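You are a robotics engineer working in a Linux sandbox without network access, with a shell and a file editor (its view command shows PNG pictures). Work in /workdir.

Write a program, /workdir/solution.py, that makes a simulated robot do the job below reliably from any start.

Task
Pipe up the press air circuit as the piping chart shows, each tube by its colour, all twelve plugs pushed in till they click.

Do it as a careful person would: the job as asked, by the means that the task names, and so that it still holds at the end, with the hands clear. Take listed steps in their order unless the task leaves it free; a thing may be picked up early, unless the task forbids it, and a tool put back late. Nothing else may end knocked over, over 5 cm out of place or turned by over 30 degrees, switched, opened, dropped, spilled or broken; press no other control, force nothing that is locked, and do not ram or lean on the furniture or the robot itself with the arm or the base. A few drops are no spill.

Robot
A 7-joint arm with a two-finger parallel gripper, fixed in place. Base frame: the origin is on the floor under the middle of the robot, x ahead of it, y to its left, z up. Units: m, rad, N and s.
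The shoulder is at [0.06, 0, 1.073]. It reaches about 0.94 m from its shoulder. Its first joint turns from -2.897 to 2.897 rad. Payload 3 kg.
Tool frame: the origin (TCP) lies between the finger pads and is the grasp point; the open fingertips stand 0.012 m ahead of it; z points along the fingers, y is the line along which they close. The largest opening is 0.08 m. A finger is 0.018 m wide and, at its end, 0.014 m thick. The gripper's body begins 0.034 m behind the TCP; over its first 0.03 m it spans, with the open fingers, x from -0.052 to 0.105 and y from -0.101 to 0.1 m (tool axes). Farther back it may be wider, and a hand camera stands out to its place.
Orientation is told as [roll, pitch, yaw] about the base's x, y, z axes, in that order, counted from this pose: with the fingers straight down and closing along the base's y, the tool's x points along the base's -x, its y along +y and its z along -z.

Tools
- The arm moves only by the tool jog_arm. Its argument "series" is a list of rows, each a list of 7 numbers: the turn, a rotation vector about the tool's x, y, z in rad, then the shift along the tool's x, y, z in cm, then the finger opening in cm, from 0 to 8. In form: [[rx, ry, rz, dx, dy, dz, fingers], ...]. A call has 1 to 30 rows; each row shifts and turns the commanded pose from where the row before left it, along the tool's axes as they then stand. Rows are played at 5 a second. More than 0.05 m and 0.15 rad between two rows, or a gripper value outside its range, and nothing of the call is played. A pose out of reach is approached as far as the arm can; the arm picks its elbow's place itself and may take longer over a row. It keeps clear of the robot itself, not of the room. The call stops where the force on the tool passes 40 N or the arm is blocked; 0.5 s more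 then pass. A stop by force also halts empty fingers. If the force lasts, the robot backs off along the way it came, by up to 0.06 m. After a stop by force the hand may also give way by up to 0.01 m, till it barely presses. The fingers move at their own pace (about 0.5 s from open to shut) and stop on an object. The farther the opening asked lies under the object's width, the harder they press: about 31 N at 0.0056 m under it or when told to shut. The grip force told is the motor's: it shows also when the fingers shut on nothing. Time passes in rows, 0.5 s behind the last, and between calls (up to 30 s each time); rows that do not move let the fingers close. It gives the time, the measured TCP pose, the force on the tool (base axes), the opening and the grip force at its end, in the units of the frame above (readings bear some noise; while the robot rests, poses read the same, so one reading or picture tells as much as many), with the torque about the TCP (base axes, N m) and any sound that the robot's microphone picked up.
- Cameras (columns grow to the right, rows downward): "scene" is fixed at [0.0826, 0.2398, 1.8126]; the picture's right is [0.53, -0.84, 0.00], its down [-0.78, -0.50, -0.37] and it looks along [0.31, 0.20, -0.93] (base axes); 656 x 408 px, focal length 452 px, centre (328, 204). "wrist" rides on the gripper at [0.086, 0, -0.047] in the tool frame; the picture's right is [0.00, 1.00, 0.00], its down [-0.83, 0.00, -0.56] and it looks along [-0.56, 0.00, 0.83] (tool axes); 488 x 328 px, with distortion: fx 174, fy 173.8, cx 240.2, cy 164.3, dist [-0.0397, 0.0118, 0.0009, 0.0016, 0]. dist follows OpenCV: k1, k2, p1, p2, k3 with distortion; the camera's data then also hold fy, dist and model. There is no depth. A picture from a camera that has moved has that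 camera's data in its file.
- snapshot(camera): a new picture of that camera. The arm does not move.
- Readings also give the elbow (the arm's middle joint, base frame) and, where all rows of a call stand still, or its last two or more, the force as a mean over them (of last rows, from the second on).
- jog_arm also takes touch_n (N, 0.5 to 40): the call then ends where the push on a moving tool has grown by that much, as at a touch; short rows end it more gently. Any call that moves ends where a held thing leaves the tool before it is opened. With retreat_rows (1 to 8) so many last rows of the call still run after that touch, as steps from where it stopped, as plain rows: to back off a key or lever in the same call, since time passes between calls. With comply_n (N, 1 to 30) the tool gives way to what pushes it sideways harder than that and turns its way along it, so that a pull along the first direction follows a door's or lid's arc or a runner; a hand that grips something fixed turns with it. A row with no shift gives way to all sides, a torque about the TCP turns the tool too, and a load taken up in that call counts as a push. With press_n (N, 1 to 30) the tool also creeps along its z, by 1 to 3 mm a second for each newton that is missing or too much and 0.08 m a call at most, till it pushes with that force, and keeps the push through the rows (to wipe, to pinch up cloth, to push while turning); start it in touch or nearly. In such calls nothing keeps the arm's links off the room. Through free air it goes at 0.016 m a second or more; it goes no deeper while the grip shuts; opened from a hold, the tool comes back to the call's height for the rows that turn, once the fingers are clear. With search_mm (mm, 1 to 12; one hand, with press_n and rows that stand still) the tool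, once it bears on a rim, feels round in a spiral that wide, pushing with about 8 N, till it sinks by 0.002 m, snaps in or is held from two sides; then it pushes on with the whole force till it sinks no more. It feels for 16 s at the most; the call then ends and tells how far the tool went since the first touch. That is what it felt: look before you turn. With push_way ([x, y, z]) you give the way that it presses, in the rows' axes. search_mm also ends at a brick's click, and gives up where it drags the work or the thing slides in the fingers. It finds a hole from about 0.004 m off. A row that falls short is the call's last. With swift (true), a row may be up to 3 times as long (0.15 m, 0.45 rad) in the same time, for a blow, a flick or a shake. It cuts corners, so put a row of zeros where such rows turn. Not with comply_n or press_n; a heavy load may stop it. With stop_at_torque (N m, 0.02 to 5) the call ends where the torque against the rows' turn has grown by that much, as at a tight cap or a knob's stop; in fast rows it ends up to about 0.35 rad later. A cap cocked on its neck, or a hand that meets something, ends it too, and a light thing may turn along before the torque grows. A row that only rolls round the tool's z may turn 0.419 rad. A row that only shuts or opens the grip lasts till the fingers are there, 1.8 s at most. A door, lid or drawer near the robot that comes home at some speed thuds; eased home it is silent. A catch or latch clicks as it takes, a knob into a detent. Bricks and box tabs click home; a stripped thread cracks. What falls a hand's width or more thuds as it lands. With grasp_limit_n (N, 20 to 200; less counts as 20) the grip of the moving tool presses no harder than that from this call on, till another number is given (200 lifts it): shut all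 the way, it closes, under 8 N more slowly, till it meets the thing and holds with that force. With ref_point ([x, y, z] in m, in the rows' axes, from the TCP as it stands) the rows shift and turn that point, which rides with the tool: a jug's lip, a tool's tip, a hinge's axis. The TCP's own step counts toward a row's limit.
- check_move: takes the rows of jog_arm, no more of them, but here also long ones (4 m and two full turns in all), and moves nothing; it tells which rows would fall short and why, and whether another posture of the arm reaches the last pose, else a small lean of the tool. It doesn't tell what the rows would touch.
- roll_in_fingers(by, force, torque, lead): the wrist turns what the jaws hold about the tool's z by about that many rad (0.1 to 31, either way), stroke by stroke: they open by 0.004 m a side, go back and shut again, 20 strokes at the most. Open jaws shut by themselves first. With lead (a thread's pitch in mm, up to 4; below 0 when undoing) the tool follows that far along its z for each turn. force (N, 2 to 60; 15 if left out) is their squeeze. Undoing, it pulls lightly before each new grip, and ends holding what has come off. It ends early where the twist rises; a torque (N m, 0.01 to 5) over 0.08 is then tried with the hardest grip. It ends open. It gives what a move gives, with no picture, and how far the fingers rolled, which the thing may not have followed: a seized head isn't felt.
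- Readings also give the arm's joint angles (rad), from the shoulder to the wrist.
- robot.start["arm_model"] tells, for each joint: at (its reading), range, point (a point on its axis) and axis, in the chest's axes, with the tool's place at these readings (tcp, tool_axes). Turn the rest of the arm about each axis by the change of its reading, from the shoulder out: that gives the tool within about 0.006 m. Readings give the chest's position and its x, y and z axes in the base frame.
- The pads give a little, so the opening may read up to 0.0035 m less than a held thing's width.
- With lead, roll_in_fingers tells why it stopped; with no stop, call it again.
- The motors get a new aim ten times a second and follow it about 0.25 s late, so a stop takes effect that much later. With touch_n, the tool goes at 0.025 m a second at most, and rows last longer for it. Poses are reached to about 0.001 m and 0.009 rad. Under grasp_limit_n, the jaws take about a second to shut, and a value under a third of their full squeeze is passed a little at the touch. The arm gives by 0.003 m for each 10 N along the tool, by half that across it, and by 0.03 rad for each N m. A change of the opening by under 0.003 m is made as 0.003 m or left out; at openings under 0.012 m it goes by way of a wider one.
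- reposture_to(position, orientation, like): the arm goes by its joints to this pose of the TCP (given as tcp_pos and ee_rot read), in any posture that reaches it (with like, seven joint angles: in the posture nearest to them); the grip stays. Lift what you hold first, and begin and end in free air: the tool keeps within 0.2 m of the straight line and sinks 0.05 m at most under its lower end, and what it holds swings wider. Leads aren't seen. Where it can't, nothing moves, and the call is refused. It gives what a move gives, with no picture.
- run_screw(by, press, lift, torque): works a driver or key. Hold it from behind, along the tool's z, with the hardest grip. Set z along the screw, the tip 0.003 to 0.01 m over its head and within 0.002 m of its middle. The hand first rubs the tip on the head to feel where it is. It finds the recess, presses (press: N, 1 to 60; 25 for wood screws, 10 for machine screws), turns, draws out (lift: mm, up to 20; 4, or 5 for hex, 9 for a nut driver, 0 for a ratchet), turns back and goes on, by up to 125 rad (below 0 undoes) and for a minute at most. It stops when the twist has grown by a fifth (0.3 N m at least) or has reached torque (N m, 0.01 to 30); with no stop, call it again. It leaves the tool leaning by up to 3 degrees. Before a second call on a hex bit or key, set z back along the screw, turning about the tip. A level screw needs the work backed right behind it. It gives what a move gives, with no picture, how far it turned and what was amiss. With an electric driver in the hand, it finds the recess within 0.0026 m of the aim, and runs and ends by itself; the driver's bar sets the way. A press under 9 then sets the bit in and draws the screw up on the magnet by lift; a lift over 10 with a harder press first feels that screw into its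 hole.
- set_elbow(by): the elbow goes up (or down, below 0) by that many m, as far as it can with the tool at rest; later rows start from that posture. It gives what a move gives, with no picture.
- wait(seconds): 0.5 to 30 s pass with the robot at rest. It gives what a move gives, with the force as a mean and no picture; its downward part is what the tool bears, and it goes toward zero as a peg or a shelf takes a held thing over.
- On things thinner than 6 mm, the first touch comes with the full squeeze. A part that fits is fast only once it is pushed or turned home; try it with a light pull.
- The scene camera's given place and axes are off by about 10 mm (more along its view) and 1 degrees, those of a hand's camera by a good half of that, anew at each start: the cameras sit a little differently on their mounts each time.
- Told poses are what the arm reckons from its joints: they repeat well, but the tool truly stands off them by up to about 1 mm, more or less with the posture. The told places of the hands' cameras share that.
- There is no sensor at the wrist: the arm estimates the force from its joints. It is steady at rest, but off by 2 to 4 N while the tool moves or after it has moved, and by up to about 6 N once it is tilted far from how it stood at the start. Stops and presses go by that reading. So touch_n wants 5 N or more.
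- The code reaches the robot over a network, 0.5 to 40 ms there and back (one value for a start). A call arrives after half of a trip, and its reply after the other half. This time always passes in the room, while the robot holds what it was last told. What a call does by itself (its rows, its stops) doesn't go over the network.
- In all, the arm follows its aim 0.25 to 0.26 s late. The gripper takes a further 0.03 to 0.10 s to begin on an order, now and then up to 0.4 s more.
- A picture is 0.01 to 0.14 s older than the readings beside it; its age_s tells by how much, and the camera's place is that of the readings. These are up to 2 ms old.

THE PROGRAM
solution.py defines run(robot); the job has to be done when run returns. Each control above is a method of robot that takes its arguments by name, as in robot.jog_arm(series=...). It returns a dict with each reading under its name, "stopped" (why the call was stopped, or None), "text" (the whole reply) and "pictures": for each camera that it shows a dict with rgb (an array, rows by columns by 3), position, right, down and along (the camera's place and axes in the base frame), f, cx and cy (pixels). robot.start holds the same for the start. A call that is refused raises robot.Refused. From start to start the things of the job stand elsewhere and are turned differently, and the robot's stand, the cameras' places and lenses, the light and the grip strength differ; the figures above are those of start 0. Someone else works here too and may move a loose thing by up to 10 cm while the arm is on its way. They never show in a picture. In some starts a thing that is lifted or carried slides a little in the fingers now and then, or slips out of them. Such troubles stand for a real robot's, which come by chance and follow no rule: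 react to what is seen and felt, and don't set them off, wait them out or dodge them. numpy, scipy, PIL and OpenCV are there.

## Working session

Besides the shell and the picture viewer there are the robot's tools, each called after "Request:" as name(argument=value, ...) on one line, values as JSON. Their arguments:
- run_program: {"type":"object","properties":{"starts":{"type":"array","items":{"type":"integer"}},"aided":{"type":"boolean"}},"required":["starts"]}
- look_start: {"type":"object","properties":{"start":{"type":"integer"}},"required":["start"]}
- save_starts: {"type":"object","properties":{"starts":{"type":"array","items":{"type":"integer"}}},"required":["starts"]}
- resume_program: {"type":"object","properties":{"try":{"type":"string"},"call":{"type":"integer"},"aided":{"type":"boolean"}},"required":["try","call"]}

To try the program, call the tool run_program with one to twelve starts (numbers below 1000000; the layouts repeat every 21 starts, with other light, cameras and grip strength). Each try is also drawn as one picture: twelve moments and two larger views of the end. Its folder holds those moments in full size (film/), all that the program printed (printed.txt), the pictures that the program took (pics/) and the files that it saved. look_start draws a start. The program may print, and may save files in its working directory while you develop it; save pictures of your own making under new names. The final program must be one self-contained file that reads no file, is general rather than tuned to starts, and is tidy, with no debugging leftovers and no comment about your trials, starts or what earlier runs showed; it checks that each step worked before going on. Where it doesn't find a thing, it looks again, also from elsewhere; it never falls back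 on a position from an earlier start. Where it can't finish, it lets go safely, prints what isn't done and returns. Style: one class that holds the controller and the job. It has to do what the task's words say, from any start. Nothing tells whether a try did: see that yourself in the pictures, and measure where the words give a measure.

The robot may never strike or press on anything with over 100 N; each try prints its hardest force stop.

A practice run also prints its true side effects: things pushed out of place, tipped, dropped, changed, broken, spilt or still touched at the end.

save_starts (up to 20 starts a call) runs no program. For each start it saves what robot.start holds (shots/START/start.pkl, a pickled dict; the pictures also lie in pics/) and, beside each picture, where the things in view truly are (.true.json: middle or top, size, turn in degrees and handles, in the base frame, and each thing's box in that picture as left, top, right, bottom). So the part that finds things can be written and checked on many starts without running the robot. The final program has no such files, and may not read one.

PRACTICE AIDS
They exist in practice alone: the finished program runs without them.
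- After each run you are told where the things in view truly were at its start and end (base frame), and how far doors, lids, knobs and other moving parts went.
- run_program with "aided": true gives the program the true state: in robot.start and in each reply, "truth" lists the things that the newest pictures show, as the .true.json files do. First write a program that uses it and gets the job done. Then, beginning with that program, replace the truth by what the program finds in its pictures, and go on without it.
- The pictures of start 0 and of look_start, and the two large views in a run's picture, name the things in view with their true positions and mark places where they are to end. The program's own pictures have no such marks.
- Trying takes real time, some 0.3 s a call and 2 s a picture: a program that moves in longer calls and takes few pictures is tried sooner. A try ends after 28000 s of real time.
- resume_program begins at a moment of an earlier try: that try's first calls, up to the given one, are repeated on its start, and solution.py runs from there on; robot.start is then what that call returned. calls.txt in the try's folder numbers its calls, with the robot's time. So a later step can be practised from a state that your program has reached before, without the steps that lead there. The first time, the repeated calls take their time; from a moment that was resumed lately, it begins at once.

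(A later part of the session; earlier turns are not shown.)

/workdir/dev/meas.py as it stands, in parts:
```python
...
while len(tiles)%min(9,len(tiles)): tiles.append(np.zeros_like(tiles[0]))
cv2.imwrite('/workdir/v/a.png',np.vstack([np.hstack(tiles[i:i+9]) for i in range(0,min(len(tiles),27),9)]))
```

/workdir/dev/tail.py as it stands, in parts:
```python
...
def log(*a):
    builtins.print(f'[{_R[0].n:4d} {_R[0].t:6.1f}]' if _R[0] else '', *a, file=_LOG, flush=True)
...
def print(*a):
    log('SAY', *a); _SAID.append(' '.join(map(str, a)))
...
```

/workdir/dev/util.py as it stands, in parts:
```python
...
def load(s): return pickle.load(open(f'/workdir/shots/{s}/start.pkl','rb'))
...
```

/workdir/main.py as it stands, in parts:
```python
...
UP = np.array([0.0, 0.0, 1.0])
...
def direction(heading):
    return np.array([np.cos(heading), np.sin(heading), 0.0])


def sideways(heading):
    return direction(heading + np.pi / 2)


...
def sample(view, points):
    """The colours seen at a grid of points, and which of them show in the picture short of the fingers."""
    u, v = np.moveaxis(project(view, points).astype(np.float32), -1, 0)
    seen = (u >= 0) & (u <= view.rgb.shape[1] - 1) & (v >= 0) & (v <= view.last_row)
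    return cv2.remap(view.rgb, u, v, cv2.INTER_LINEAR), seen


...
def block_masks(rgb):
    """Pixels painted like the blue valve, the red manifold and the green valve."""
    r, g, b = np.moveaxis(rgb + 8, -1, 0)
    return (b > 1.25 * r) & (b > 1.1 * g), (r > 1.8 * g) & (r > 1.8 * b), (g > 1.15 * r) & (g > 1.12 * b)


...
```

Request:
run_program(starts=[0,1,4,8])

```text
start 0: the program ran to its end; ended at 608 s after 432 calls; force stops 0; side effects: none; picture: runs/015_start0/film.png
truly, at the start (base frame, m): yellow air tube middle [0.209, 0.638, 0.744]; yellow plug middle [0.092, 0.739, 0.747], turned -133.0 degrees; yellow plug middle [0.325, 0.538, 0.747], turned 51.0 degrees; blue air tube middle [0.338, 0.566, 0.744]; blue plug middle [0.294, 0.712, 0.747], turned 12.0 degrees; blue plug middle [0.401, 0.426, 0.747], turned -152.0 degrees; red air tube middle [0.357, 0.598, 0.746]; red plug middle [0.214, 0.654, 0.747], turned -111.0 degrees; red plug middle [0.501, 0.546, 0.747], turned 67.0 degrees; green air tube middle [0.549, 0.363, 0.744]; green plug middle [0.464, 0.491, 0.747], turned 34.0 degrees; green plug middle [0.638, 0.239, 0.747], turned -144.0 degrees; black air tube middle [0.632, 0.224, 0.744]; black plug middle [0.515, 0.324, 0.747], turned 50.0 degrees; black plug middle [0.749, 0.124, 0.747], turned -132.0 degrees; white air tube middle [0.694, 0.283, 0.744]
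truly, at the end (base frame, m): yellow air tube middle [0.34, 0.64, 0.768]; yellow plug middle [0.442, 0.647, 0.776], turned 126.0 degrees; yellow plug middle [0.354, 0.736, 0.776], turned 138.0 degrees; blue air tube middle [0.442, 0.533, 0.772]; blue plug middle [0.468, 0.622, 0.775], turned -120.0 degrees; blue plug middle [0.523, 0.566, 0.776], turned -35.0 degrees; red air tube middle [0.308, 0.675, 0.771]; red plug middle [0.417, 0.673, 0.776], turned 134.0 degrees; red plug middle [0.312, 0.778, 0.776], turned 135.0 degrees; green air tube middle [0.647, 0.345, 0.772]; green plug middle [0.633, 0.456, 0.776], turned -46.0 degrees; green plug middle [0.763, 0.326, 0.776], turned -125.0 degrees; black air tube middle [0.629, 0.346, 0.766]; black plug middle [0.659, 0.431, 0.776], turned -40.0 degrees; black plug middle [0.722, 0.368, 0.776], turned -178.0 degrees; white air tube middle [0.519, 0.455, 0.768]
seated 12 calls 432 t 608 cpu 29 laying the blue tube where its plugs are free

start 1: the program ran to its end; ended at 568 s after 421 calls; force stops 0; side effects: none; picture: runs/015_start1/film.png
truly, at the start (base frame, m): yellow air tube middle [0.482, 0.428, 0.744]; yellow plug middle [0.52, 0.577, 0.747], turned 165.0 degrees; yellow plug middle [0.444, 0.279, 0.747], turned -14.0 degrees; blue air tube middle [0.409, 0.323, 0.744]; blue plug middle [0.439, 0.474, 0.747], turned -11.0 degrees; blue plug middle [0.379, 0.173, 0.747], turned 168.0 degrees; red air tube middle [0.507, 0.264, 0.744]; red plug middle [0.553, 0.41, 0.747], turned 162.0 degrees; red plug middle [0.46, 0.118, 0.747], turned -17.0 degrees; green air tube middle [0.402, -0.135, 0.744]; green plug middle [0.394, 0.019, 0.747], turned 3.0 degrees; green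 plug middle [0.409, -0.288, 0.747], turned -178.0 degrees; black air tube middle [0.567, -0.214, 0.744]; black plug middle [0.553, -0.061, 0.747], turned 7.0 degrees; black plug middle [0.576, -0.367, 0.747], turned -179.0 degrees; white air tube middle [0.583, -0.067, 0.747]
truly, at the end (base frame, m): yellow air tube middle [0.592, 0.311, 0.768]; yellow plug middle [0.671, 0.245, 0.776], turned 80.0 degrees; yellow plug middle [0.671, 0.37, 0.776], turned 89.0 degrees; blue air tube middle [0.576, 0.225, 0.77]; blue plug middle [0.671, 0.131, 0.776], turned -97.0 degrees; blue plug middle [0.553, 0.368, 0.749], turned 60.0 degrees; red air tube middle [0.597, 0.362, 0.767]; red plug middle [0.67, 0.281, 0.776], turned 88.0 degrees; red plug middle [0.671, 0.43, 0.776], turned 91.0 degrees; green air tube middle [0.602, -0.114, 0.772]; green plug middle [0.67, -0.025, 0.776], turned -88.0 degrees; green plug middle [0.671, -0.209, 0.776], turned 174.0 degrees; black air tube middle [0.59, -0.1, 0.766]; black plug middle [0.671, -0.061, 0.776], turned -86.0 degrees; black plug middle [0.671, -0.15, 0.776], turned -143.0 degrees; white air tube middle [0.589, 0.055, 0.766]
seated 11 calls 421 t 568 cpu 22 not done: no blue plug in ram valve P

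start 4: the program ran to its end; ended at 707 s after 505 calls; force stops 0; side effects: none; picture: runs/015_start4/film.png
truly, at the start (base frame, m): yellow air tube middle [0.169, 0.542, 0.744]; yellow plug middle [0.065, 0.655, 0.747], turned -138.0 degrees; yellow plug middle [0.273, 0.429, 0.747], turned 43.0 degrees; blue air tube middle [0.23, 0.598, 0.744]; blue plug middle [0.114, 0.698, 0.747], turned 49.0 degrees; blue plug middle [0.346, 0.497, 0.747], turned -132.0 degrees; red air tube middle [0.399, 0.575, 0.744]; red plug middle [0.275, 0.666, 0.747], turned -127.0 degrees; red plug middle [0.524, 0.485, 0.747], turned 54.0 degrees; green air tube middle [0.44, 0.271, 0.744]; green plug middle [0.334, 0.383, 0.747], turned 44.0 degrees; green plug middle [0.545, 0.159, 0.747], turned -138.0 degrees; black air tube middle [0.523, 0.399, 0.744]; black plug middle [0.413, 0.506, 0.747], turned 44.0 degrees; black plug middle [0.638, 0.297, 0.747], turned -132.0 degrees; white air tube middle [0.567, 0.374, 0.747]
truly, at the end (base frame, m): yellow air tube middle [0.34, 0.639, 0.771]; yellow plug middle [0.442, 0.647, 0.776], turned 133.0 degrees; yellow plug middle [0.354, 0.736, 0.776], turned 136.0 degrees; blue air tube middle [0.434, 0.54, 0.768]; blue plug middle [0.468, 0.622, 0.776], turned -42.0 degrees; blue plug middle [0.523, 0.566, 0.776], turned -180.0 degrees; red air tube middle [0.308, 0.676, 0.768]; red plug middle [0.416, 0.673, 0.776], turned 121.0 degrees; red plug middle [0.312, 0.779, 0.776], turned 138.0 degrees; green air tube middle [0.648, 0.346, 0.768]; green plug middle [0.634, 0.457, 0.776], turned -42.0 degrees; green plug middle [0.764, 0.326, 0.776], turned -130.0 degrees; black air tube middle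 [0.629, 0.347, 0.771]; black plug middle [0.721, 0.367, 0.776], turned -45.0 degrees; black plug middle [0.659, 0.432, 0.775], turned -137.0 degrees; white air tube middle [0.525, 0.448, 0.773]
seated 12 calls 505 t 707 cpu 27 drawing the red tube away from the blocks|laying the blue tube where its plugs are free

start 8: the program ran to its end; ended at 677 s after 474 calls; force stops 0; side effects: none; picture: runs/015_start8/film.png
truly, at the start (base frame, m): yellow air tube middle [0.159, 0.706, 0.748]; yellow plug middle [0.008, 0.733, 0.747], turned 79.0 degrees; yellow plug middle [0.31, 0.683, 0.748], turned -72.0 degrees; blue air tube middle [0.116, 0.746, 0.745]; blue plug middle [-0.024, 0.81, 0.747], turned -115.0 degrees; blue plug middle [0.256, 0.684, 0.747], turned 65.0 degrees; red air tube middle [0.219, 0.602, 0.745]; red plug middle [0.133, 0.728, 0.75], turned 29.0 degrees; red plug middle [0.307, 0.475, 0.747], turned -144.0 degrees; green air tube middle [0.362, 0.316, 0.748]; green plug middle [0.219, 0.372, 0.747], turned -105.0 degrees; green plug middle [0.504, 0.258, 0.747], turned 61.0 degrees; black air tube middle [0.359, 0.327, 0.744]; black plug middle [0.283, 0.461, 0.747], turned 30.0 degrees; black plug middle [0.439, 0.196, 0.747], turned -148.0 degrees; white air tube middle [0.489, 0.459, 0.744]
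truly, at the end (base frame, m): yellow air tube middle [0.233, 0.675, 0.768]; yellow plug middle [0.336, 0.683, 0.776], turned -44.0 degrees; yellow plug middle [0.247, 0.771, 0.776], turned -51.0 degrees; blue air tube middle [0.335, 0.568, 0.774]; blue plug middle [0.417, 0.603, 0.775], turned 147.0 degrees; blue plug middle [0.361, 0.657, 0.776], turned 143.0 degrees; red air tube middle [0.204, 0.708, 0.772]; red plug middle [0.311, 0.708, 0.776], turned 135.0 degrees; red plug middle [0.205, 0.814, 0.776], turned 135.0 degrees; green air tube middle [0.546, 0.376, 0.775]; green plug middle [0.527, 0.491, 0.776], turned 138.0 degrees; green plug middle [0.658, 0.362, 0.776], turned 126.0 degrees; black air tube middle [0.523, 0.381, 0.768]; black plug middle [0.552, 0.467, 0.776], turned -43.0 degrees; black plug middle [0.616, 0.404, 0.776], turned -145.0 degrees; white air tube middle [0.412, 0.491, 0.766]
seated 12 calls 474 t 677 cpu 25 drawing the white tube away from the blocks|laying the blue tube where its plugs are free|drawing the red tube away from the blocks|laying the red tube where its plugs are free
```

```bash
cd /workdir && cat > dev/sum.py <<'E'
import sys,re,glob
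for d in sorted(glob.glob(f'/workdir/runs/{sys.argv[1]}_*')):
    L=open(d+'/log.txt').read().splitlines(); out=[];taps=0;P=[]
    for l in L:
        if '] INSERT ' in l: taps=0;P=[]
        if '  tap ' in l: taps+=1
        if ' PUSH ' in l:
            f=[int(x) for x in re.findall(r'\|(-?\d+)\)',l)]; P.append(str(max(f)))
        if 'INSERTED' in l: out.append(f"{taps}:{'/'.join(P)}"+('' if 'True True' in l else '!'))
    print(d.split('/')[-1],' '.join(out))
    for l in L:
        if 'STOPPED' in l or 'passed its' in l or 'Traceback' in l: print('   ',l[:150])
E
python dev/sum.py 015; grep -E "MAP|SAY|LAY" runs/015_start1/log.txt | cut -c1-250 | tail -22
```

```text
015_start0 2:18 2:20 2:20 2:17 2:17 2:13 2:20 2:13 2:19 2:19 2:21 2:20
015_start1 2:18 2:12 2:19 2:20 2:10 2:17 2:18 4:17 2:10 2:21 2:19
015_start4 2:11 2:19 2:11 2:16 2:10 2:16 2:18 2:16 2:23 18:28/20 2:19 2:18
015_start8 2:19 2:17 2:9 4:11 2:19 2:13 2:19 2:20 2:20 2:10 2:10 2:16
[ 172  229.9] MAP -0.385 {'yellow': (2, [(-282, 262, 138, 1.35)]), 'blue': (1, [(-218, 222, 114, 1.26)]), 'green': (1, [(-283, -84, 90, 1.37), (-269, -407, 270, 1.25)]), 'black': (5, [(-126, -162, 96, 1.27), (-101, -487, 276, 1.24)]), 'white': (8, [(
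[ 196  262.6] SAY yellow plug clicked into ram cylinder UP
[ 204  272.9] MAP -0.326 {'blue': (3, [(-128, 265, 102, 1.0)]), 'green': (1, [(-283, -84, 90, 1.36), (-268, -407, 276, 1.25)]), 'black': (2, [(-126, -162, 96, 1.26), (-102, -487, 276, 1.21)]), 'white': (2, [(-165, -321, 239, 1.28)])}
[ 211  285.2] LAY black -0.26 -80.0
[ 229  307.4] SAY black plug clicked into tray cylinder IN
[ 237  317.7] MAP -0.326 {'blue': (3, [(-128, 266, 102, 0.98)]), 'green': (1, [(-283, -84, 90, 1.37), (-268, -407, 276, 1.26)]), 'black': (1, [(-269, -106, 138, 1.31)]), 'white': (2, [(-154, -332, 252, 1.34)])}
[ 262  352.1] SAY black plug clicked into tray valve B
[ 270  362.4] MAP -0.327 {'blue': (3, [(-128, 266, 102, 0.99)]), 'green': (1, [(-290, -82, 96, 1.29), (-269, -405, 270, 1.26)]), 'white': (3, [(-154, -332, 252, 1.33)])}
[ 277  375.6] LAY green -0.32 -56.0
[ 299  401.9] SAY green plug clicked into tray cylinder OUT
[ 307  413.1] MAP -0.385 {'blue': (3, [(-128, 266, 102, 0.99)]), 'green': (1, [(-293, -202, 144, 1.26)]), 'white': (9, [(-153, -331, 252, 1.13), (-339, -55, 42, 1.0)])}
[ 329  444.6] SAY green plug clicked into tray valve A
[ 337  455.4] MAP -0.327 {'blue': (3, [(-128, 266, 102, 0.97)]), 'white': (3, [(-153, -332, 252, 1.27)])}
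[ 344  468.3] LAY white -0.099 -56.0
[ 363  491.8] SAY white plug clicked into tray valve P
[ 371  501.9] MAP -0.388 {'blue': (3, [(-128, 266, 102, 1.0)]), 'white': (6, [(-266, 57, 132, 1.27)])}
[ 395  535.5] SAY white plug clicked into manifold TRAY
[ 403  545.8] MAP -0.327 {'blue': (3, [(-128, 266, 102, 0.99)])}
[ 409  553.0] MAP -0.327 {'blue': (3, [(-128, 265, 102, 1.0)])}
[ 415  560.3] MAP -0.327 {'blue': (2, [(-128, 266, 102, 0.99)])}
[ 421  567.6] MAP -0.387 {'blue': (3, [(-128, 265, 102, 0.99)])}
[ 421  567.6] SAY not done: no blue plug in ram valve P
```

```bash
cd /workdir && cat > dev/maps.py <<'E'
import sys,cv2,numpy as np
# usage: maps.py [-m] files  (-m: masks too)
m='-m' in sys.argv; fs=[f for f in sys.argv[1:] if f!='-m']
ims=[]
for f in fs:
    im=cv2.imread(f); im=im[:, 60:-60] if m else im[:440,60:-60]
    im=im.copy(); cv2.putText(im,f[-24:],(5,20),0,0.6,(0,0,255),2); ims.append(im)
if len(ims)>1 and len(ims)%2: ims.append(np.zeros_like(ims[0]))
out=np.vstack([np.hstack(ims[i:i+2]) for i in range(0,len(ims),2)])
cv2.imwrite('/workdir/v/a.png',cv2.resize(out,None,fx=0.75,fy=0.75,interpolation=cv2.INTER_AREA))
E
cd runs/015_start1; ls map*; python ../../dev/maps.py $(ls map*.png | sed -n '2,7p;9p;12p')
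```

```text
map_0035.png
map_0072.png
map_0104.png
map_0137.png
map_0172.png
map_0204.png
map_0237.png
map_0270.png
map_0307.png
map_0337.png
map_0371.png
map_0403.png
map_0409.png
map_0415.png
map_0421.png
```

View /workdir/v/a.png

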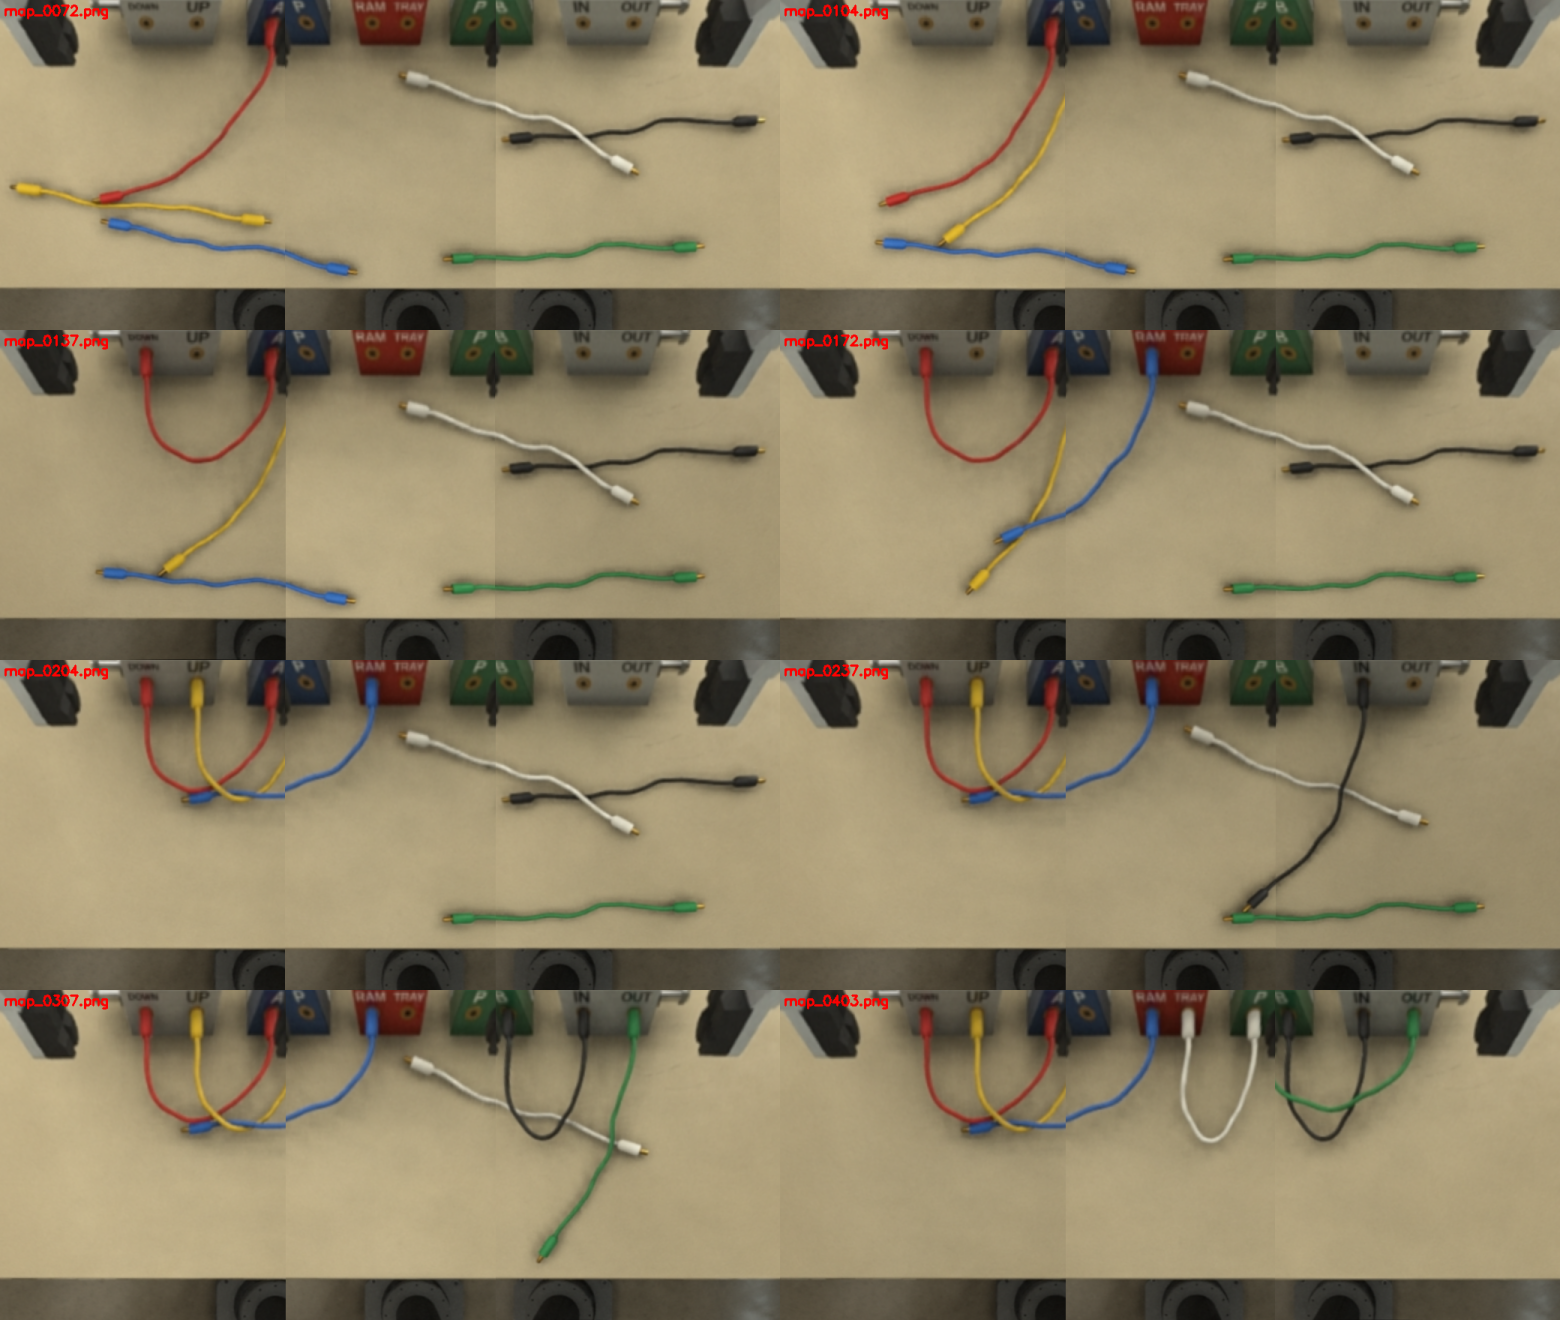

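```bash
cd /workdir && cat > dev/lay.py <<'E'
import sys,re,glob,ast
R=[]
for d in sorted(sum([glob.glob(f'/workdir/runs/{a}_*') for a in sys.argv[1:]],[])):
    lay=None
    for l in open(d+'/log.txt'):
        if '] HELD' in l: held=[float(x) for x in l.split('HELD [')[1].split(']')[0].split()]
        if '] LAY' in l: lay=l.split('LAY')[1].split()
        if '] MAP' in l and lay:
            m=ast.literal_eval(l[l.index('{'):]).get(lay[0])
            if m and len(m[1])==1: p=m[1][0]; R.append((float(lay[2]),held[3],lay[0],p[0],int(p[1]-1000*float(lay[1])),p[2],d[-8:]))
            lay=None
for r in sorted(R): print(*r)
E
python dev/lay.py 015; grep -A26 "INSERT " runs/015_start4/log.txt | grep -B8 -A24 "0.0105\|XXX" | head -0; awk '/HELD/{b=$0} /INSERT /{buf=b"\n"$0;n=0} / tap /{buf=buf"\n"$0;n++} /PUSH/{if(n>8)print buf"\n"$0; buf=""}' runs/015_start4/log.txt | cut -c1-330
```

```text
-86.0 -67.9 green -242 181 119 5_start8
-80.0 -88.1 black -269 154 138 5_start1
-80.0 -86.0 blue -171 226 102 5_start4
-74.0 -101.0 black -276 145 138 5_start8
-74.0 103.0 red -195 213 102 5_start4
-62.0 -92.0 green -277 144 138 5_start4
-56.0 -108.1 white -266 156 132 5_start1
-56.0 -105.6 white -276 145 138 5_start8
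-56.0 -87.8 green -293 118 144 5_start1
-56.0 -85.3 black -270 151 132 5_start0
-56.0 -75.5 blue -273 141 132 5_start0
-56.0 72.6 red -279 142 138 5_start8
-56.0 85.1 blue -218 201 114 5_start1
-56.0 87.8 yellow -278 141 138 5_start4
-56.0 89.2 black -279 139 138 5_start4
-56.0 94.7 yellow -280 138 138 5_start0
-56.0 103.4 white -319 41 168 5_start4
-56.0 114.0 red -282 136 138 5_start0
-56.0 124.9 yellow -281 136 138 5_start8
-56.0 127.5 blue -281 134 138 5_start8
-50.0 -97.4 white -276 143 138 5_start0
-44.0 -98.4 green -289 126 144 5_start0
-44.0 72.1 red -207 213 108 5_start1
-44.0 81.5 yellow -260 163 126 5_start1
[ 350  487.7] HELD [-166.8  -12.8   14.6  103.4   18.7    0. ] [-26.16  -0.    16.89] 18.7 0.0128 28.1
[ 352  498.8] INSERT [-30.2 -99.   43.6   0.   18.7   0. ] [-13.4  -0.4   0.6   0.1   0.1   0.1] [ 1.   1.4 -2.1] 0.0128
[ 357  502.9]  tap [2.88 1.5 ] depth 0.94 [ 2.74 -0.4 ] [ 0.14 -0.34  0.11] [-14.2  -0.8   1.9] 0.0128
[ 359  505.5]  tap [0.13 1.4 ] depth 1.37 [ 0.62 -0.3 ] [ 0.14 -0.23  0.11] [-11.7   0.6   1.7] 0.0128
[ 361  508.1]  tap [-0.8   0.76] depth 1.51 [-0.93 -1.2 ] [ 0.09 -0.23  0.11] [-10.   -0.4   1. ] 0.0128
[ 363  510.8]  tap [-0.25  2.4 ] depth 1.15 [0.27 1.4 ] [ 0.2  -0.11  0.11] [-8.6 -0.   1.7] 0.0128
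[ 365  513.4]  tap [-0.86  1.27] depth 1.65 [-0.51 -0.8 ] [ 0.03 -0.34  0.11] [-7.8 -1.1 -1.7] 0.0128
[ 367  516.0]  tap [-0.85  2.33] depth 1.58 [-0.58  1.2 ] [ 0.14 -0.23  0.11] [-11.2   1.8   0. ] 0.0128
[ 369  518.6]  tap [-0.05 -0.66] depth 2.50 [ 0.06 -2.3 ] [ 0.09 -0.34  0.11] [-11.   -0.4   0.1] 0.0128
[ 371  521.2]  tap [-0.66  1.8 ] depth 1.86 [-0.44  0.6 ] [ 0.03 -0.23  0.11] [-11.   -0.6   1.3] 0.0128
[ 373  523.9]  tap [ 0.55 -0.2 ] depth 2.07 [ 0.34 -2.1 ] [ 0.14 -0.34  0.11] [-8.3  0.8  0.1] 0.0128
[ 375  526.5]  tap [1.08 0.47] depth 1.93 [ 1.05 -1.3 ] [ 0.14 -0.23  0.11] [-10.    0.6   1.1] 0.0128
[ 377  529.1]  tap [-0.95 -0.99] depth 2.71 [-0.44 -3.2 ] [ 0.14 -0.34  0.11] [-7.1  0.1 -0.3] 0.0128
[ 379  531.7]  tap [-1.84  2.07] depth 2.00 [-1.43  1.1 ] [ 0.14 -0.34  0.11] [-12.9  -1.8   1.1] 0.0128
[ 381  534.3]  tap [0.86 2.05] depth 2.00 [1.4 1.3] [ 0.14 -0.23  0.11] [-10.1   0.4   1.7] 0.0128
[ 383  537.0]  tap [-0.75  3.67] depth 2.00 [-0.16  2.4 ] [ 0.13 -0.23  0.05] [-10.4   0.6   2.2] 0.0128
[ 385  539.6]  tap [-2.06  0.91] depth 1.93 [-1.64  0.2 ] [ 0.14 -0.23  0.11] [-11.2  -0.4   2.4] 0.0128
[ 387  542.2]  tap [-1.96 -1.4 ] depth 2.50 [-1.22 -3.  ] [ 0.14 -0.23  0.11] [-8.8  0.6  0.9] 0.0128
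[ 389  544.8]  tap [-0.16  1.37] depth 2.14 [0.27 0.6 ] [ 0.14 -0.23  0.11] [-11.1   0.6   1.5] 0.0128
[ 393  548.9]  tap [ 0.5  -2.55] depth 5.40 [-0.01 -5.2 ] [ 0.09 -0.4   0.11] [-9.3 -1.8 -3.5] 0.0127
[ 407  568.4]  PUSH False 28.2 (-12.6 0.0 -2.4|13) (-12.1 -0.1 -2.1|14) (-10.7 -0.1 -1.5|12) (-10.6 -0.1 -1.4|17) (-10.5 -0.1 -1.3|21) (-10.0 -0.1 -1.3|28) (-8.8 0.0 -1.2|27) (-7.5 0.1 -1.4|27) (-6.5 -0.1 -1.5|27) (-5.1 -0.1 -1.4|26) (-2.4 0.1 -1.1|27) (-0.3 0.0 -1.1|21) (0.1 0.0 -1.0|23) (-0.0 0.0 -1.2|5)

[ 421  581.5]  PUSH True 28.3 (-12.8 -0.2 -0.1|3) (-12.1 -0.2 -0.2|5) (-11.4 -0.2 -0.8|8) (-11.3 -0.2 -0.6|8) (-10.7 -0.2 -0.6|12) (-10.4 -0.2 -0.6|15) (-9.7 -0.3 -0.9|17) (-9.3 -0.2 -0.9|20) (-5.7 0.5 1.5|15) (-4.8 0.1 0.6|18) (-6.0 0.2 0.5|11)
```

```bash
cd /workdir && cat > dev/around.py <<'E'
import sys,glob,re
# prints map files before and after each SAY line matching a pattern
pat=sys.argv[1]; out=[]
for d in sorted(sum([glob.glob(f'/workdir/runs/{a}') for a in sys.argv[2:]],[])):
    last=None;want=False
    for l in open(d+'/log.txt'):
        if '] MAP' in l:
            last=f"{d}/map_{int(l[1:5]):04d}.png"
            if want: out.append(last); want=False
        if '] SAY' in l and re.search(pat,l): out.append(last); want=True
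print(*out)
E
python dev/maps.py $(python dev/around.py "laying|drawing" "015_*")
```

```text
(no output)
```

View /workdir/v/a.png

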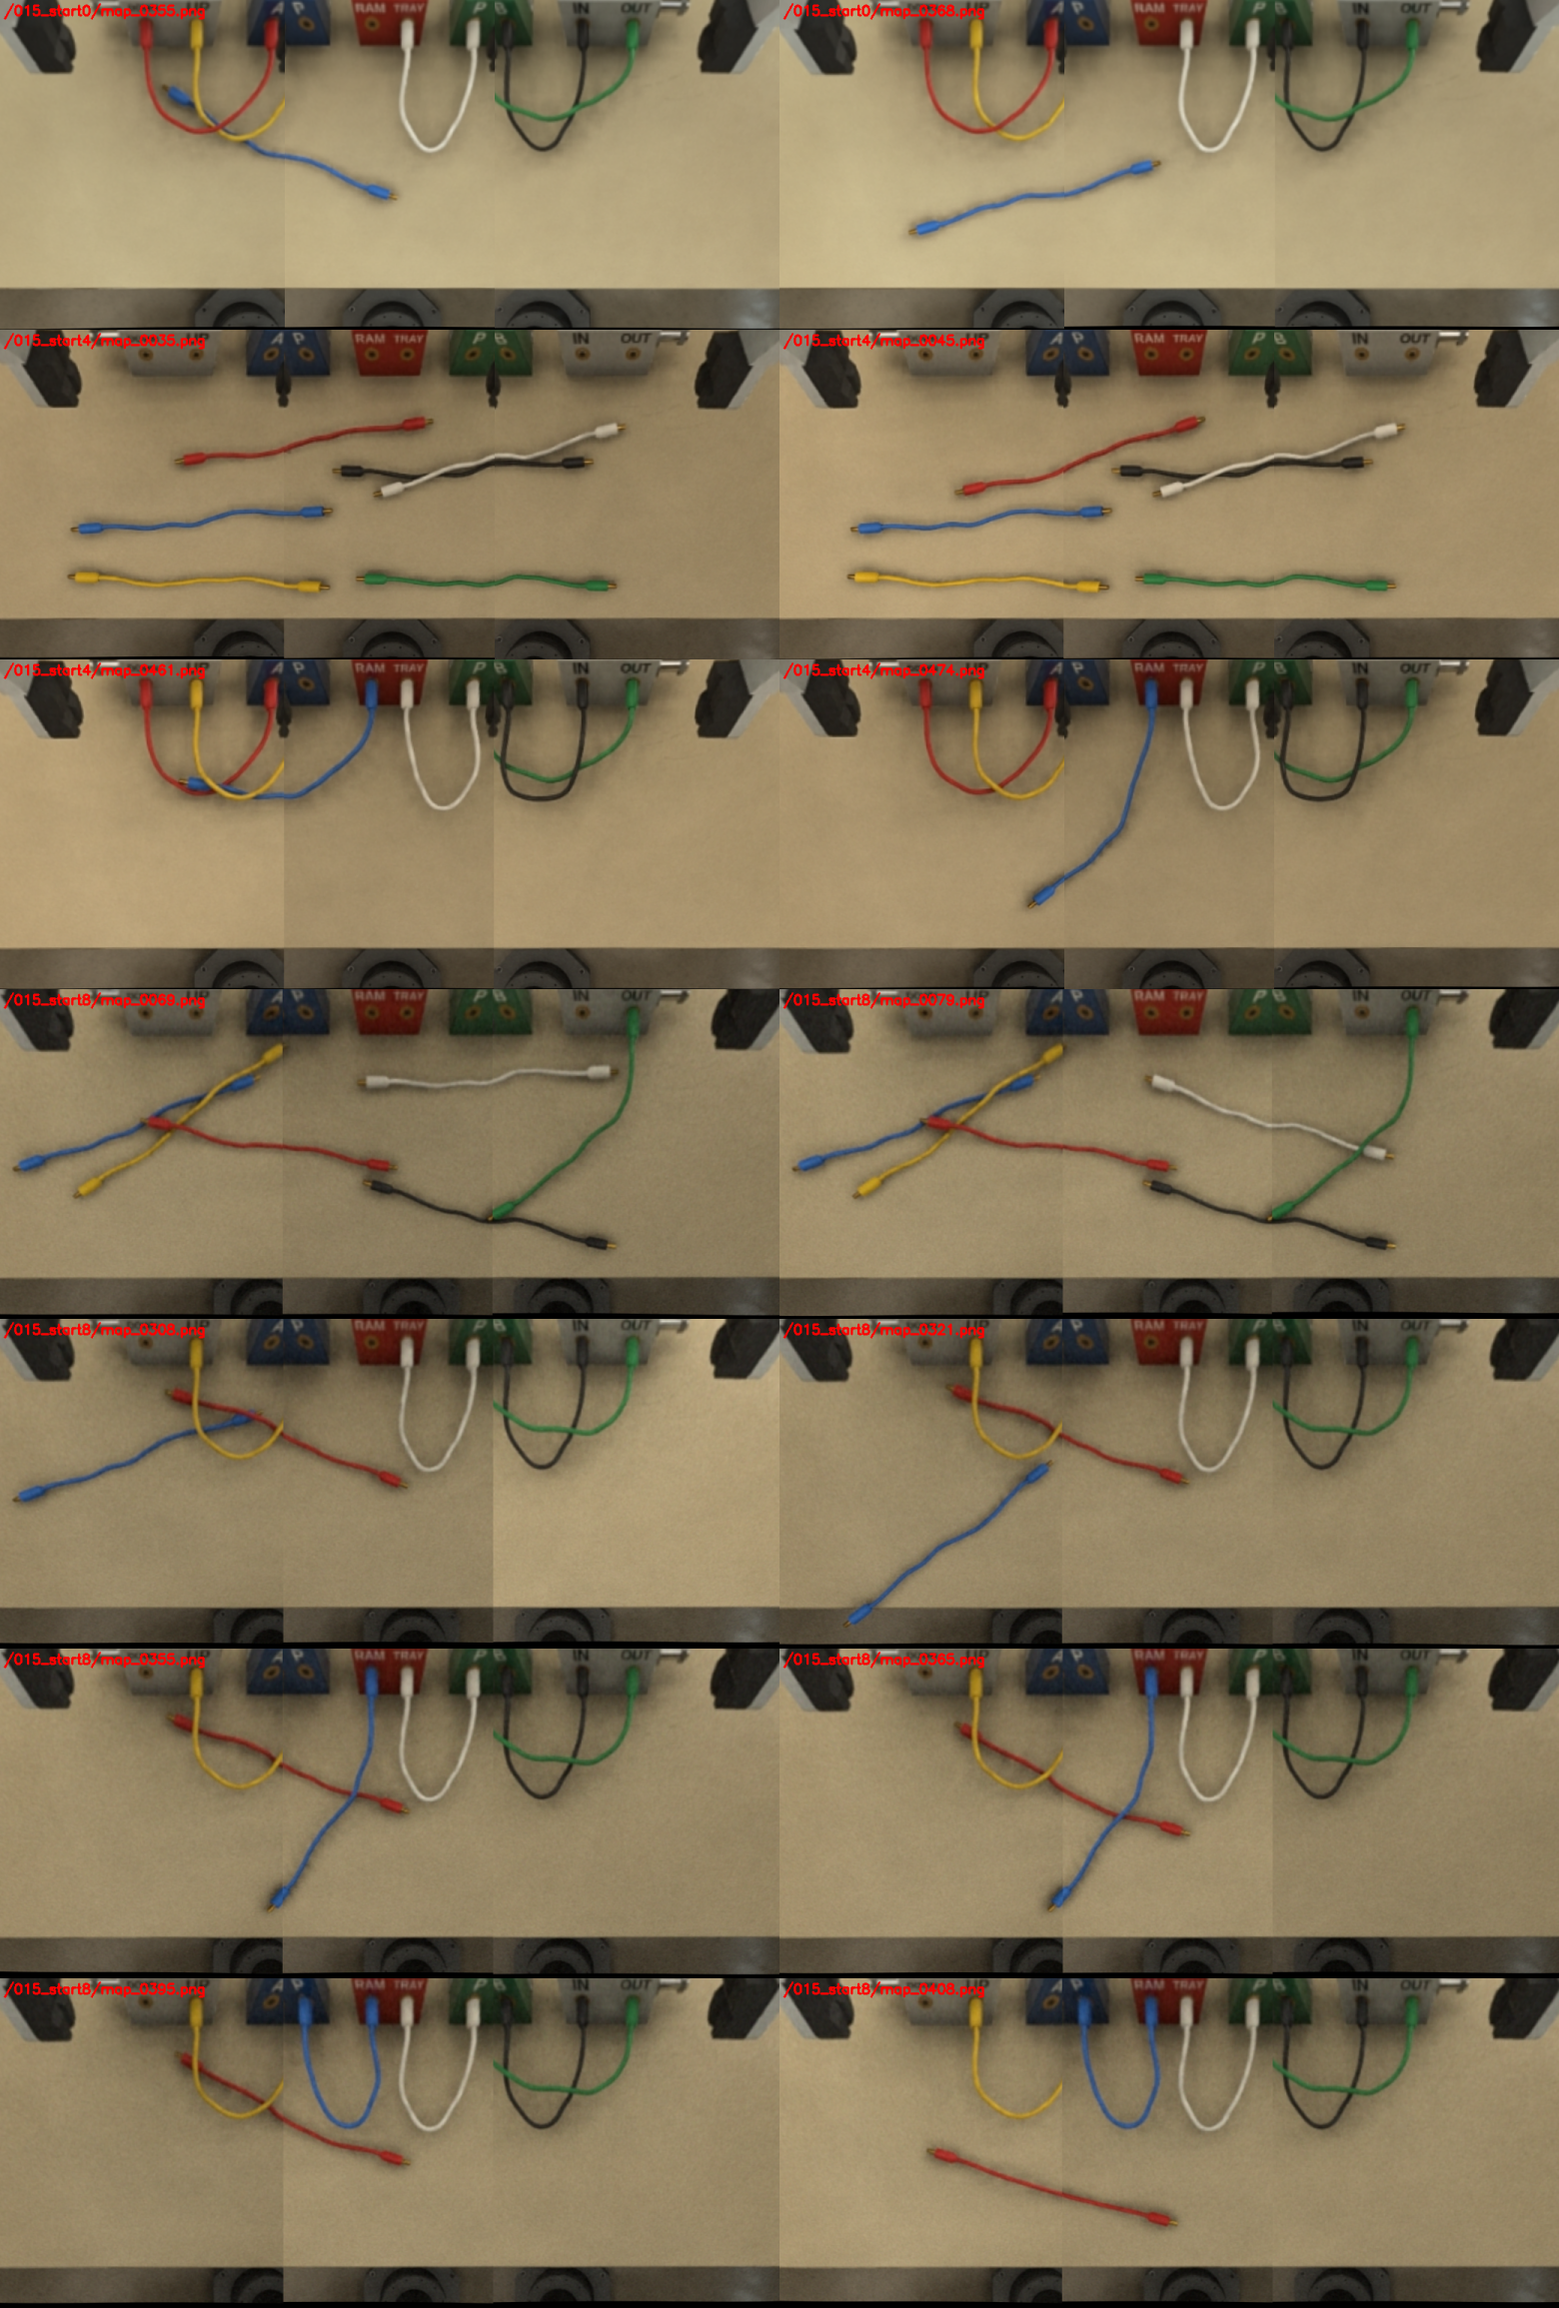

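```bash
cd /workdir && python - <<'E'
from main import *
import pickle,glob
rows=[]
for f in sorted(glob.glob('runs/015*/chart*.pkl')):
    d=pickle.load(open(f,'rb')); rows.append(np.hstack([v.rgb[::-1,::-1,::-1] for v in d['views']]))
cv2.imwrite('v/a.png',cv2.resize(np.vstack(rows),None,fx=1.15,fy=1.15,interpolation=cv2.INTER_CUBIC))
import json
for s in range(20):
    T=json.load(open(f'shots/{s}/pics/000_scene.true.json'))['things']+json.load(open(f'shots/{s}/pics/000_wrist.true.json'))['things']
    for t in T:
        if 'chart' in t['name']: print(s,t); break
E
```

```text
(no output)
```

View /workdir/v/a.png

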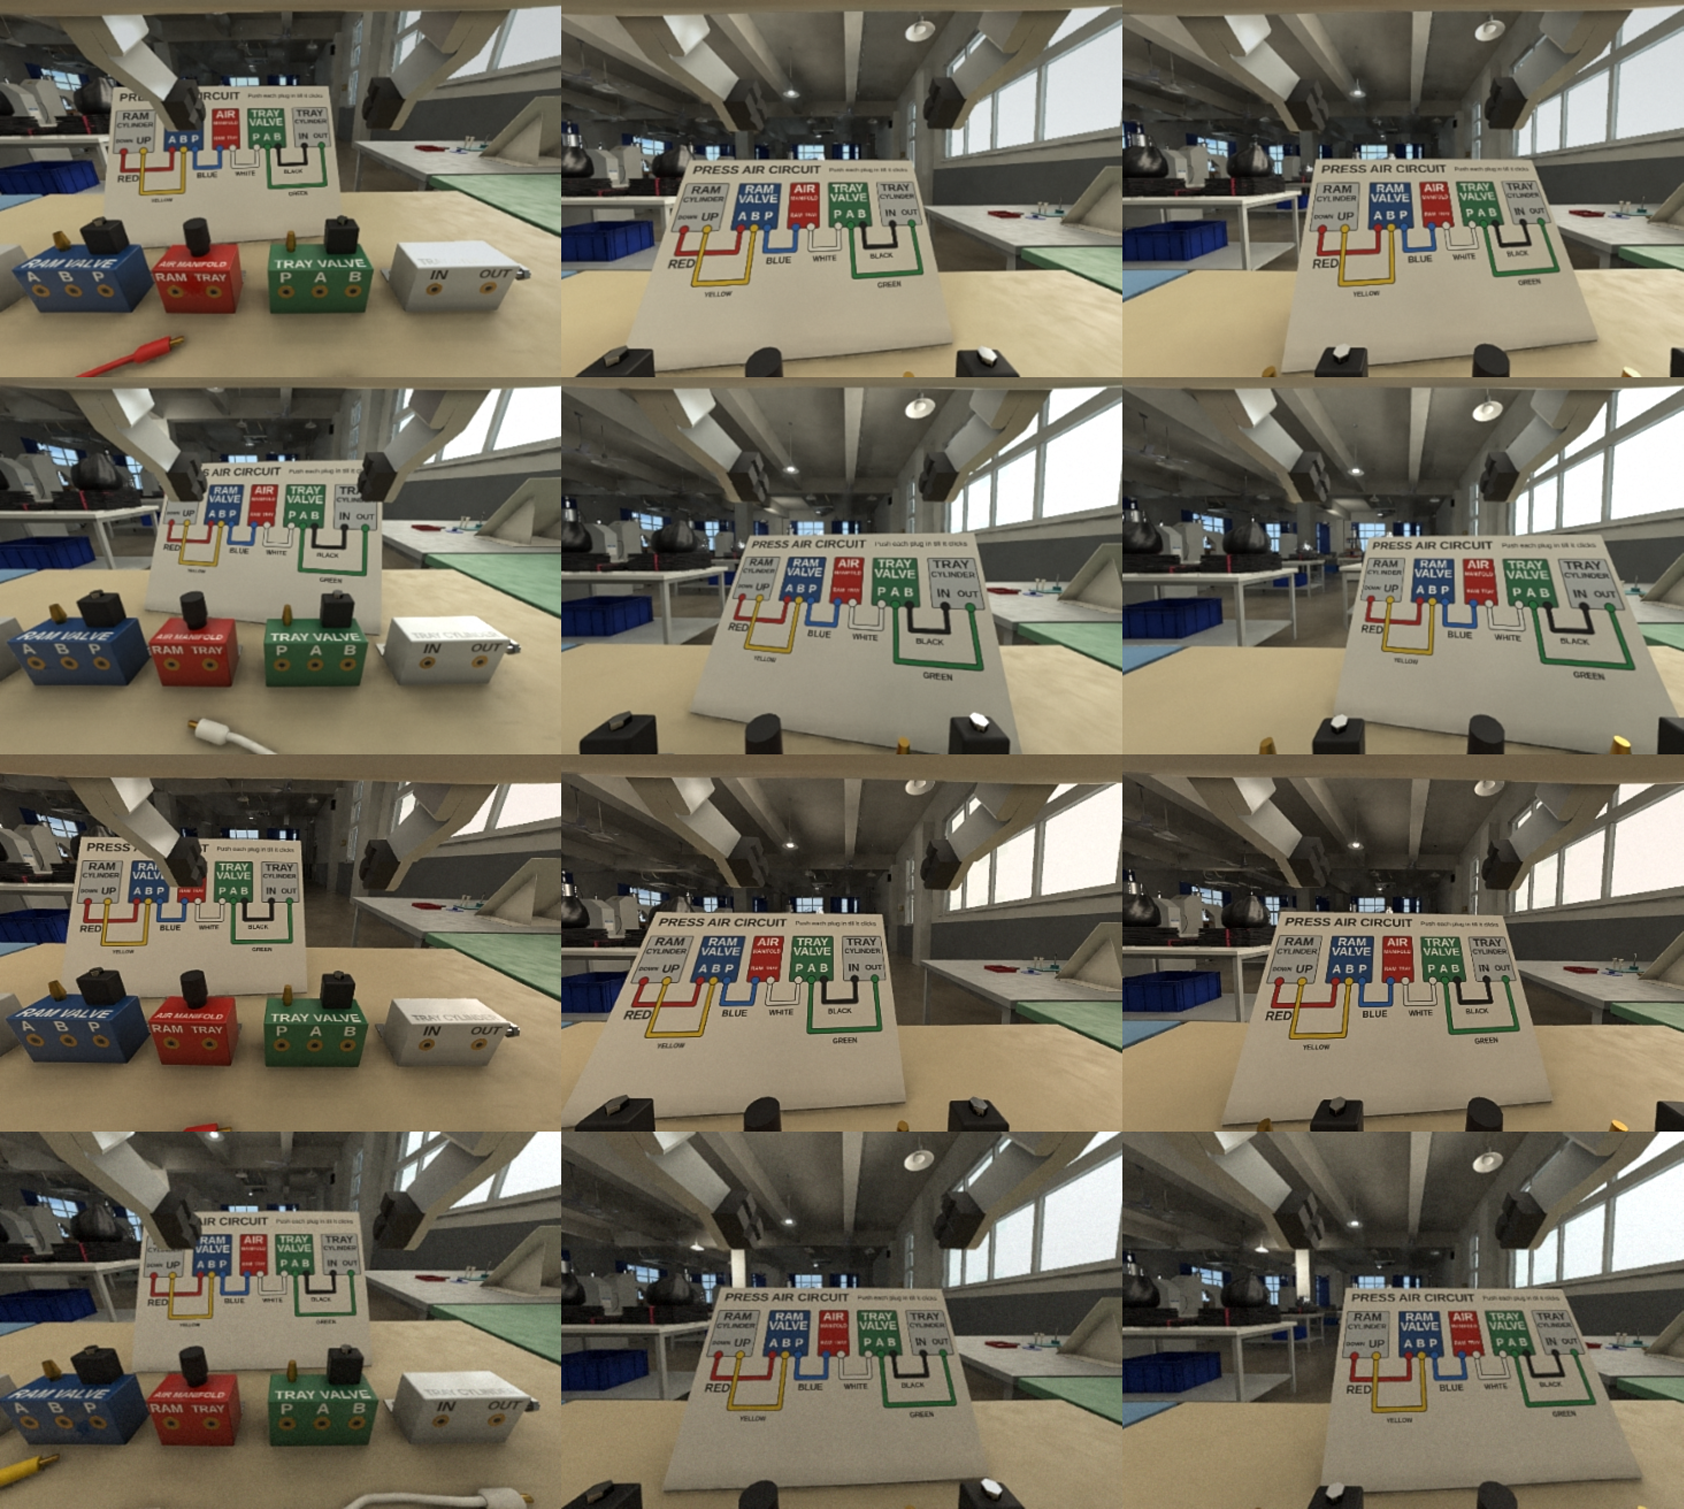

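```bash
cd /workdir && cat > t3.py <<'E'
from main import *
import pickle,glob
from scipy.optimize import minimize
def plane(p,u,w):
    x,psi,lam=p[:3]; y=p[3] if len(p)>3 else 0
    up=np.sin(lam)*direction(psi)+np.cos(lam)*UP
    return np.array([x,y,0.2])+u[...,None]*(-sideways(psi))+w[...,None]*up
rows=[]
for f in sorted(glob.glob('runs/015*/chart*.pkl')):
    d=pickle.load(open(f,'rb')); V=d['views'][1:]
    for v in V: v.rgb=v.rgb.astype(np.float32)
    u,w=np.meshgrid(np.arange(-0.1,0.1,0.002),np.arange(0.05,-0.06,-0.002))
    def cost(p,s=1):
        a,b=[cv2.GaussianBlur(sample(v,plane(p,u,w))[0],(0,0),s) for v in V]; a=a-a.mean();b=b-b.mean()
        return -(a*b).sum()/np.sqrt((a*a).sum()*(b*b).sum())
    p=min(([x,0,0.5] for x in np.arange(0.12,0.35,0.005)),key=lambda p:cost(p,3))
    for s in (3,1): p=minimize(cost,p,args=(s,),method='Nelder-Mead',options=dict(initial_simplex=np.array([p]*4)+np.vstack([np.zeros(3),np.diag([0.01,0.1,0.1])]))).x
    u,w=np.meshgrid(np.arange(-0.3,0.3,0.0005),np.arange(0.08,-0.10,-0.0005))
    im=sample(V[0],plane(p,u,w))[0]
    M=block_masks(im); o=[]
    for m in M:
        m=ndimage.binary_opening(ndimage.binary_closing(m,iterations=6),iterations=14); l,n=ndimage.label(m); 
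        for k in range(1,n+1):
            q=l==k
            if abs(u[q].mean())<0.2: o.append(np.round([u[q].min(),u[q].max(),w[q].min(),w[q].max()],4)*1000)
    print(p[0],np.degrees(p[1:]),*o)
    c=(o[-1][1]+o[0][0])/2000
    u,w=np.meshgrid(np.arange(-0.2,0.2,0.00025)+c,np.arange(0.06,-0.04,-0.00025))
    rows.append(np.clip(sample(V[0],plane(p,u,w))[0][...,::-1]*1.2,0,255))
cv2.imwrite('v/a.png',np.vstack(rows))
E
python t3.py
```

```text
0.2445493521516364 [ 6.4771679  30.09938665] [-126.   -56.5  -63.    -5. ] [-39.   10.  -55.    9.5] [ 27.5  98.  -64.   19.5] [81.  98.  -0.  19.5]
0.2412478403322606 [-9.49864803 30.49989783] [-169.5 -148.   -32.5   -5. ] [-47.   21.5 -63.5  -6.5] [-202.  -177.5  -33.5  -14.5] [ 40.   88.5 -55.    9.5] [106.  131.   -3.5  22.5] [106.  176.5 -64.   20. ]
0.24459363171433587 [ 4.83658618 29.55407112] [-186.5 -117.5  -62.5   -5. ] [-100.   -49.5  -55.5   13.5] [-32.5  -8.   -1.5  20.5] [21.5 37.5  1.  19. ] [-33.   37.5 -63.   13.5]
0.25033829252798834 [ 2.47364622 30.98173519] [-72.   -3.5 -34.   -6.5] [-37.   -3.5 -63.  -33.5] [-58.  -40.  -52.5 -34.5] [ 14.5  63.5 -55.5  10. ] [ 81.5 105.   -1.   22. ] [137.  151.5   3.5  18.5] [108.5 126.   -4.   13. ] [ 81.5 151.5 -63.5  -4. ][ WARN:0@1.604] global loadsave.cpp:1063 imwrite_ Unsupported depth image for selected encoder is fallbacked to CV_8U.
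```

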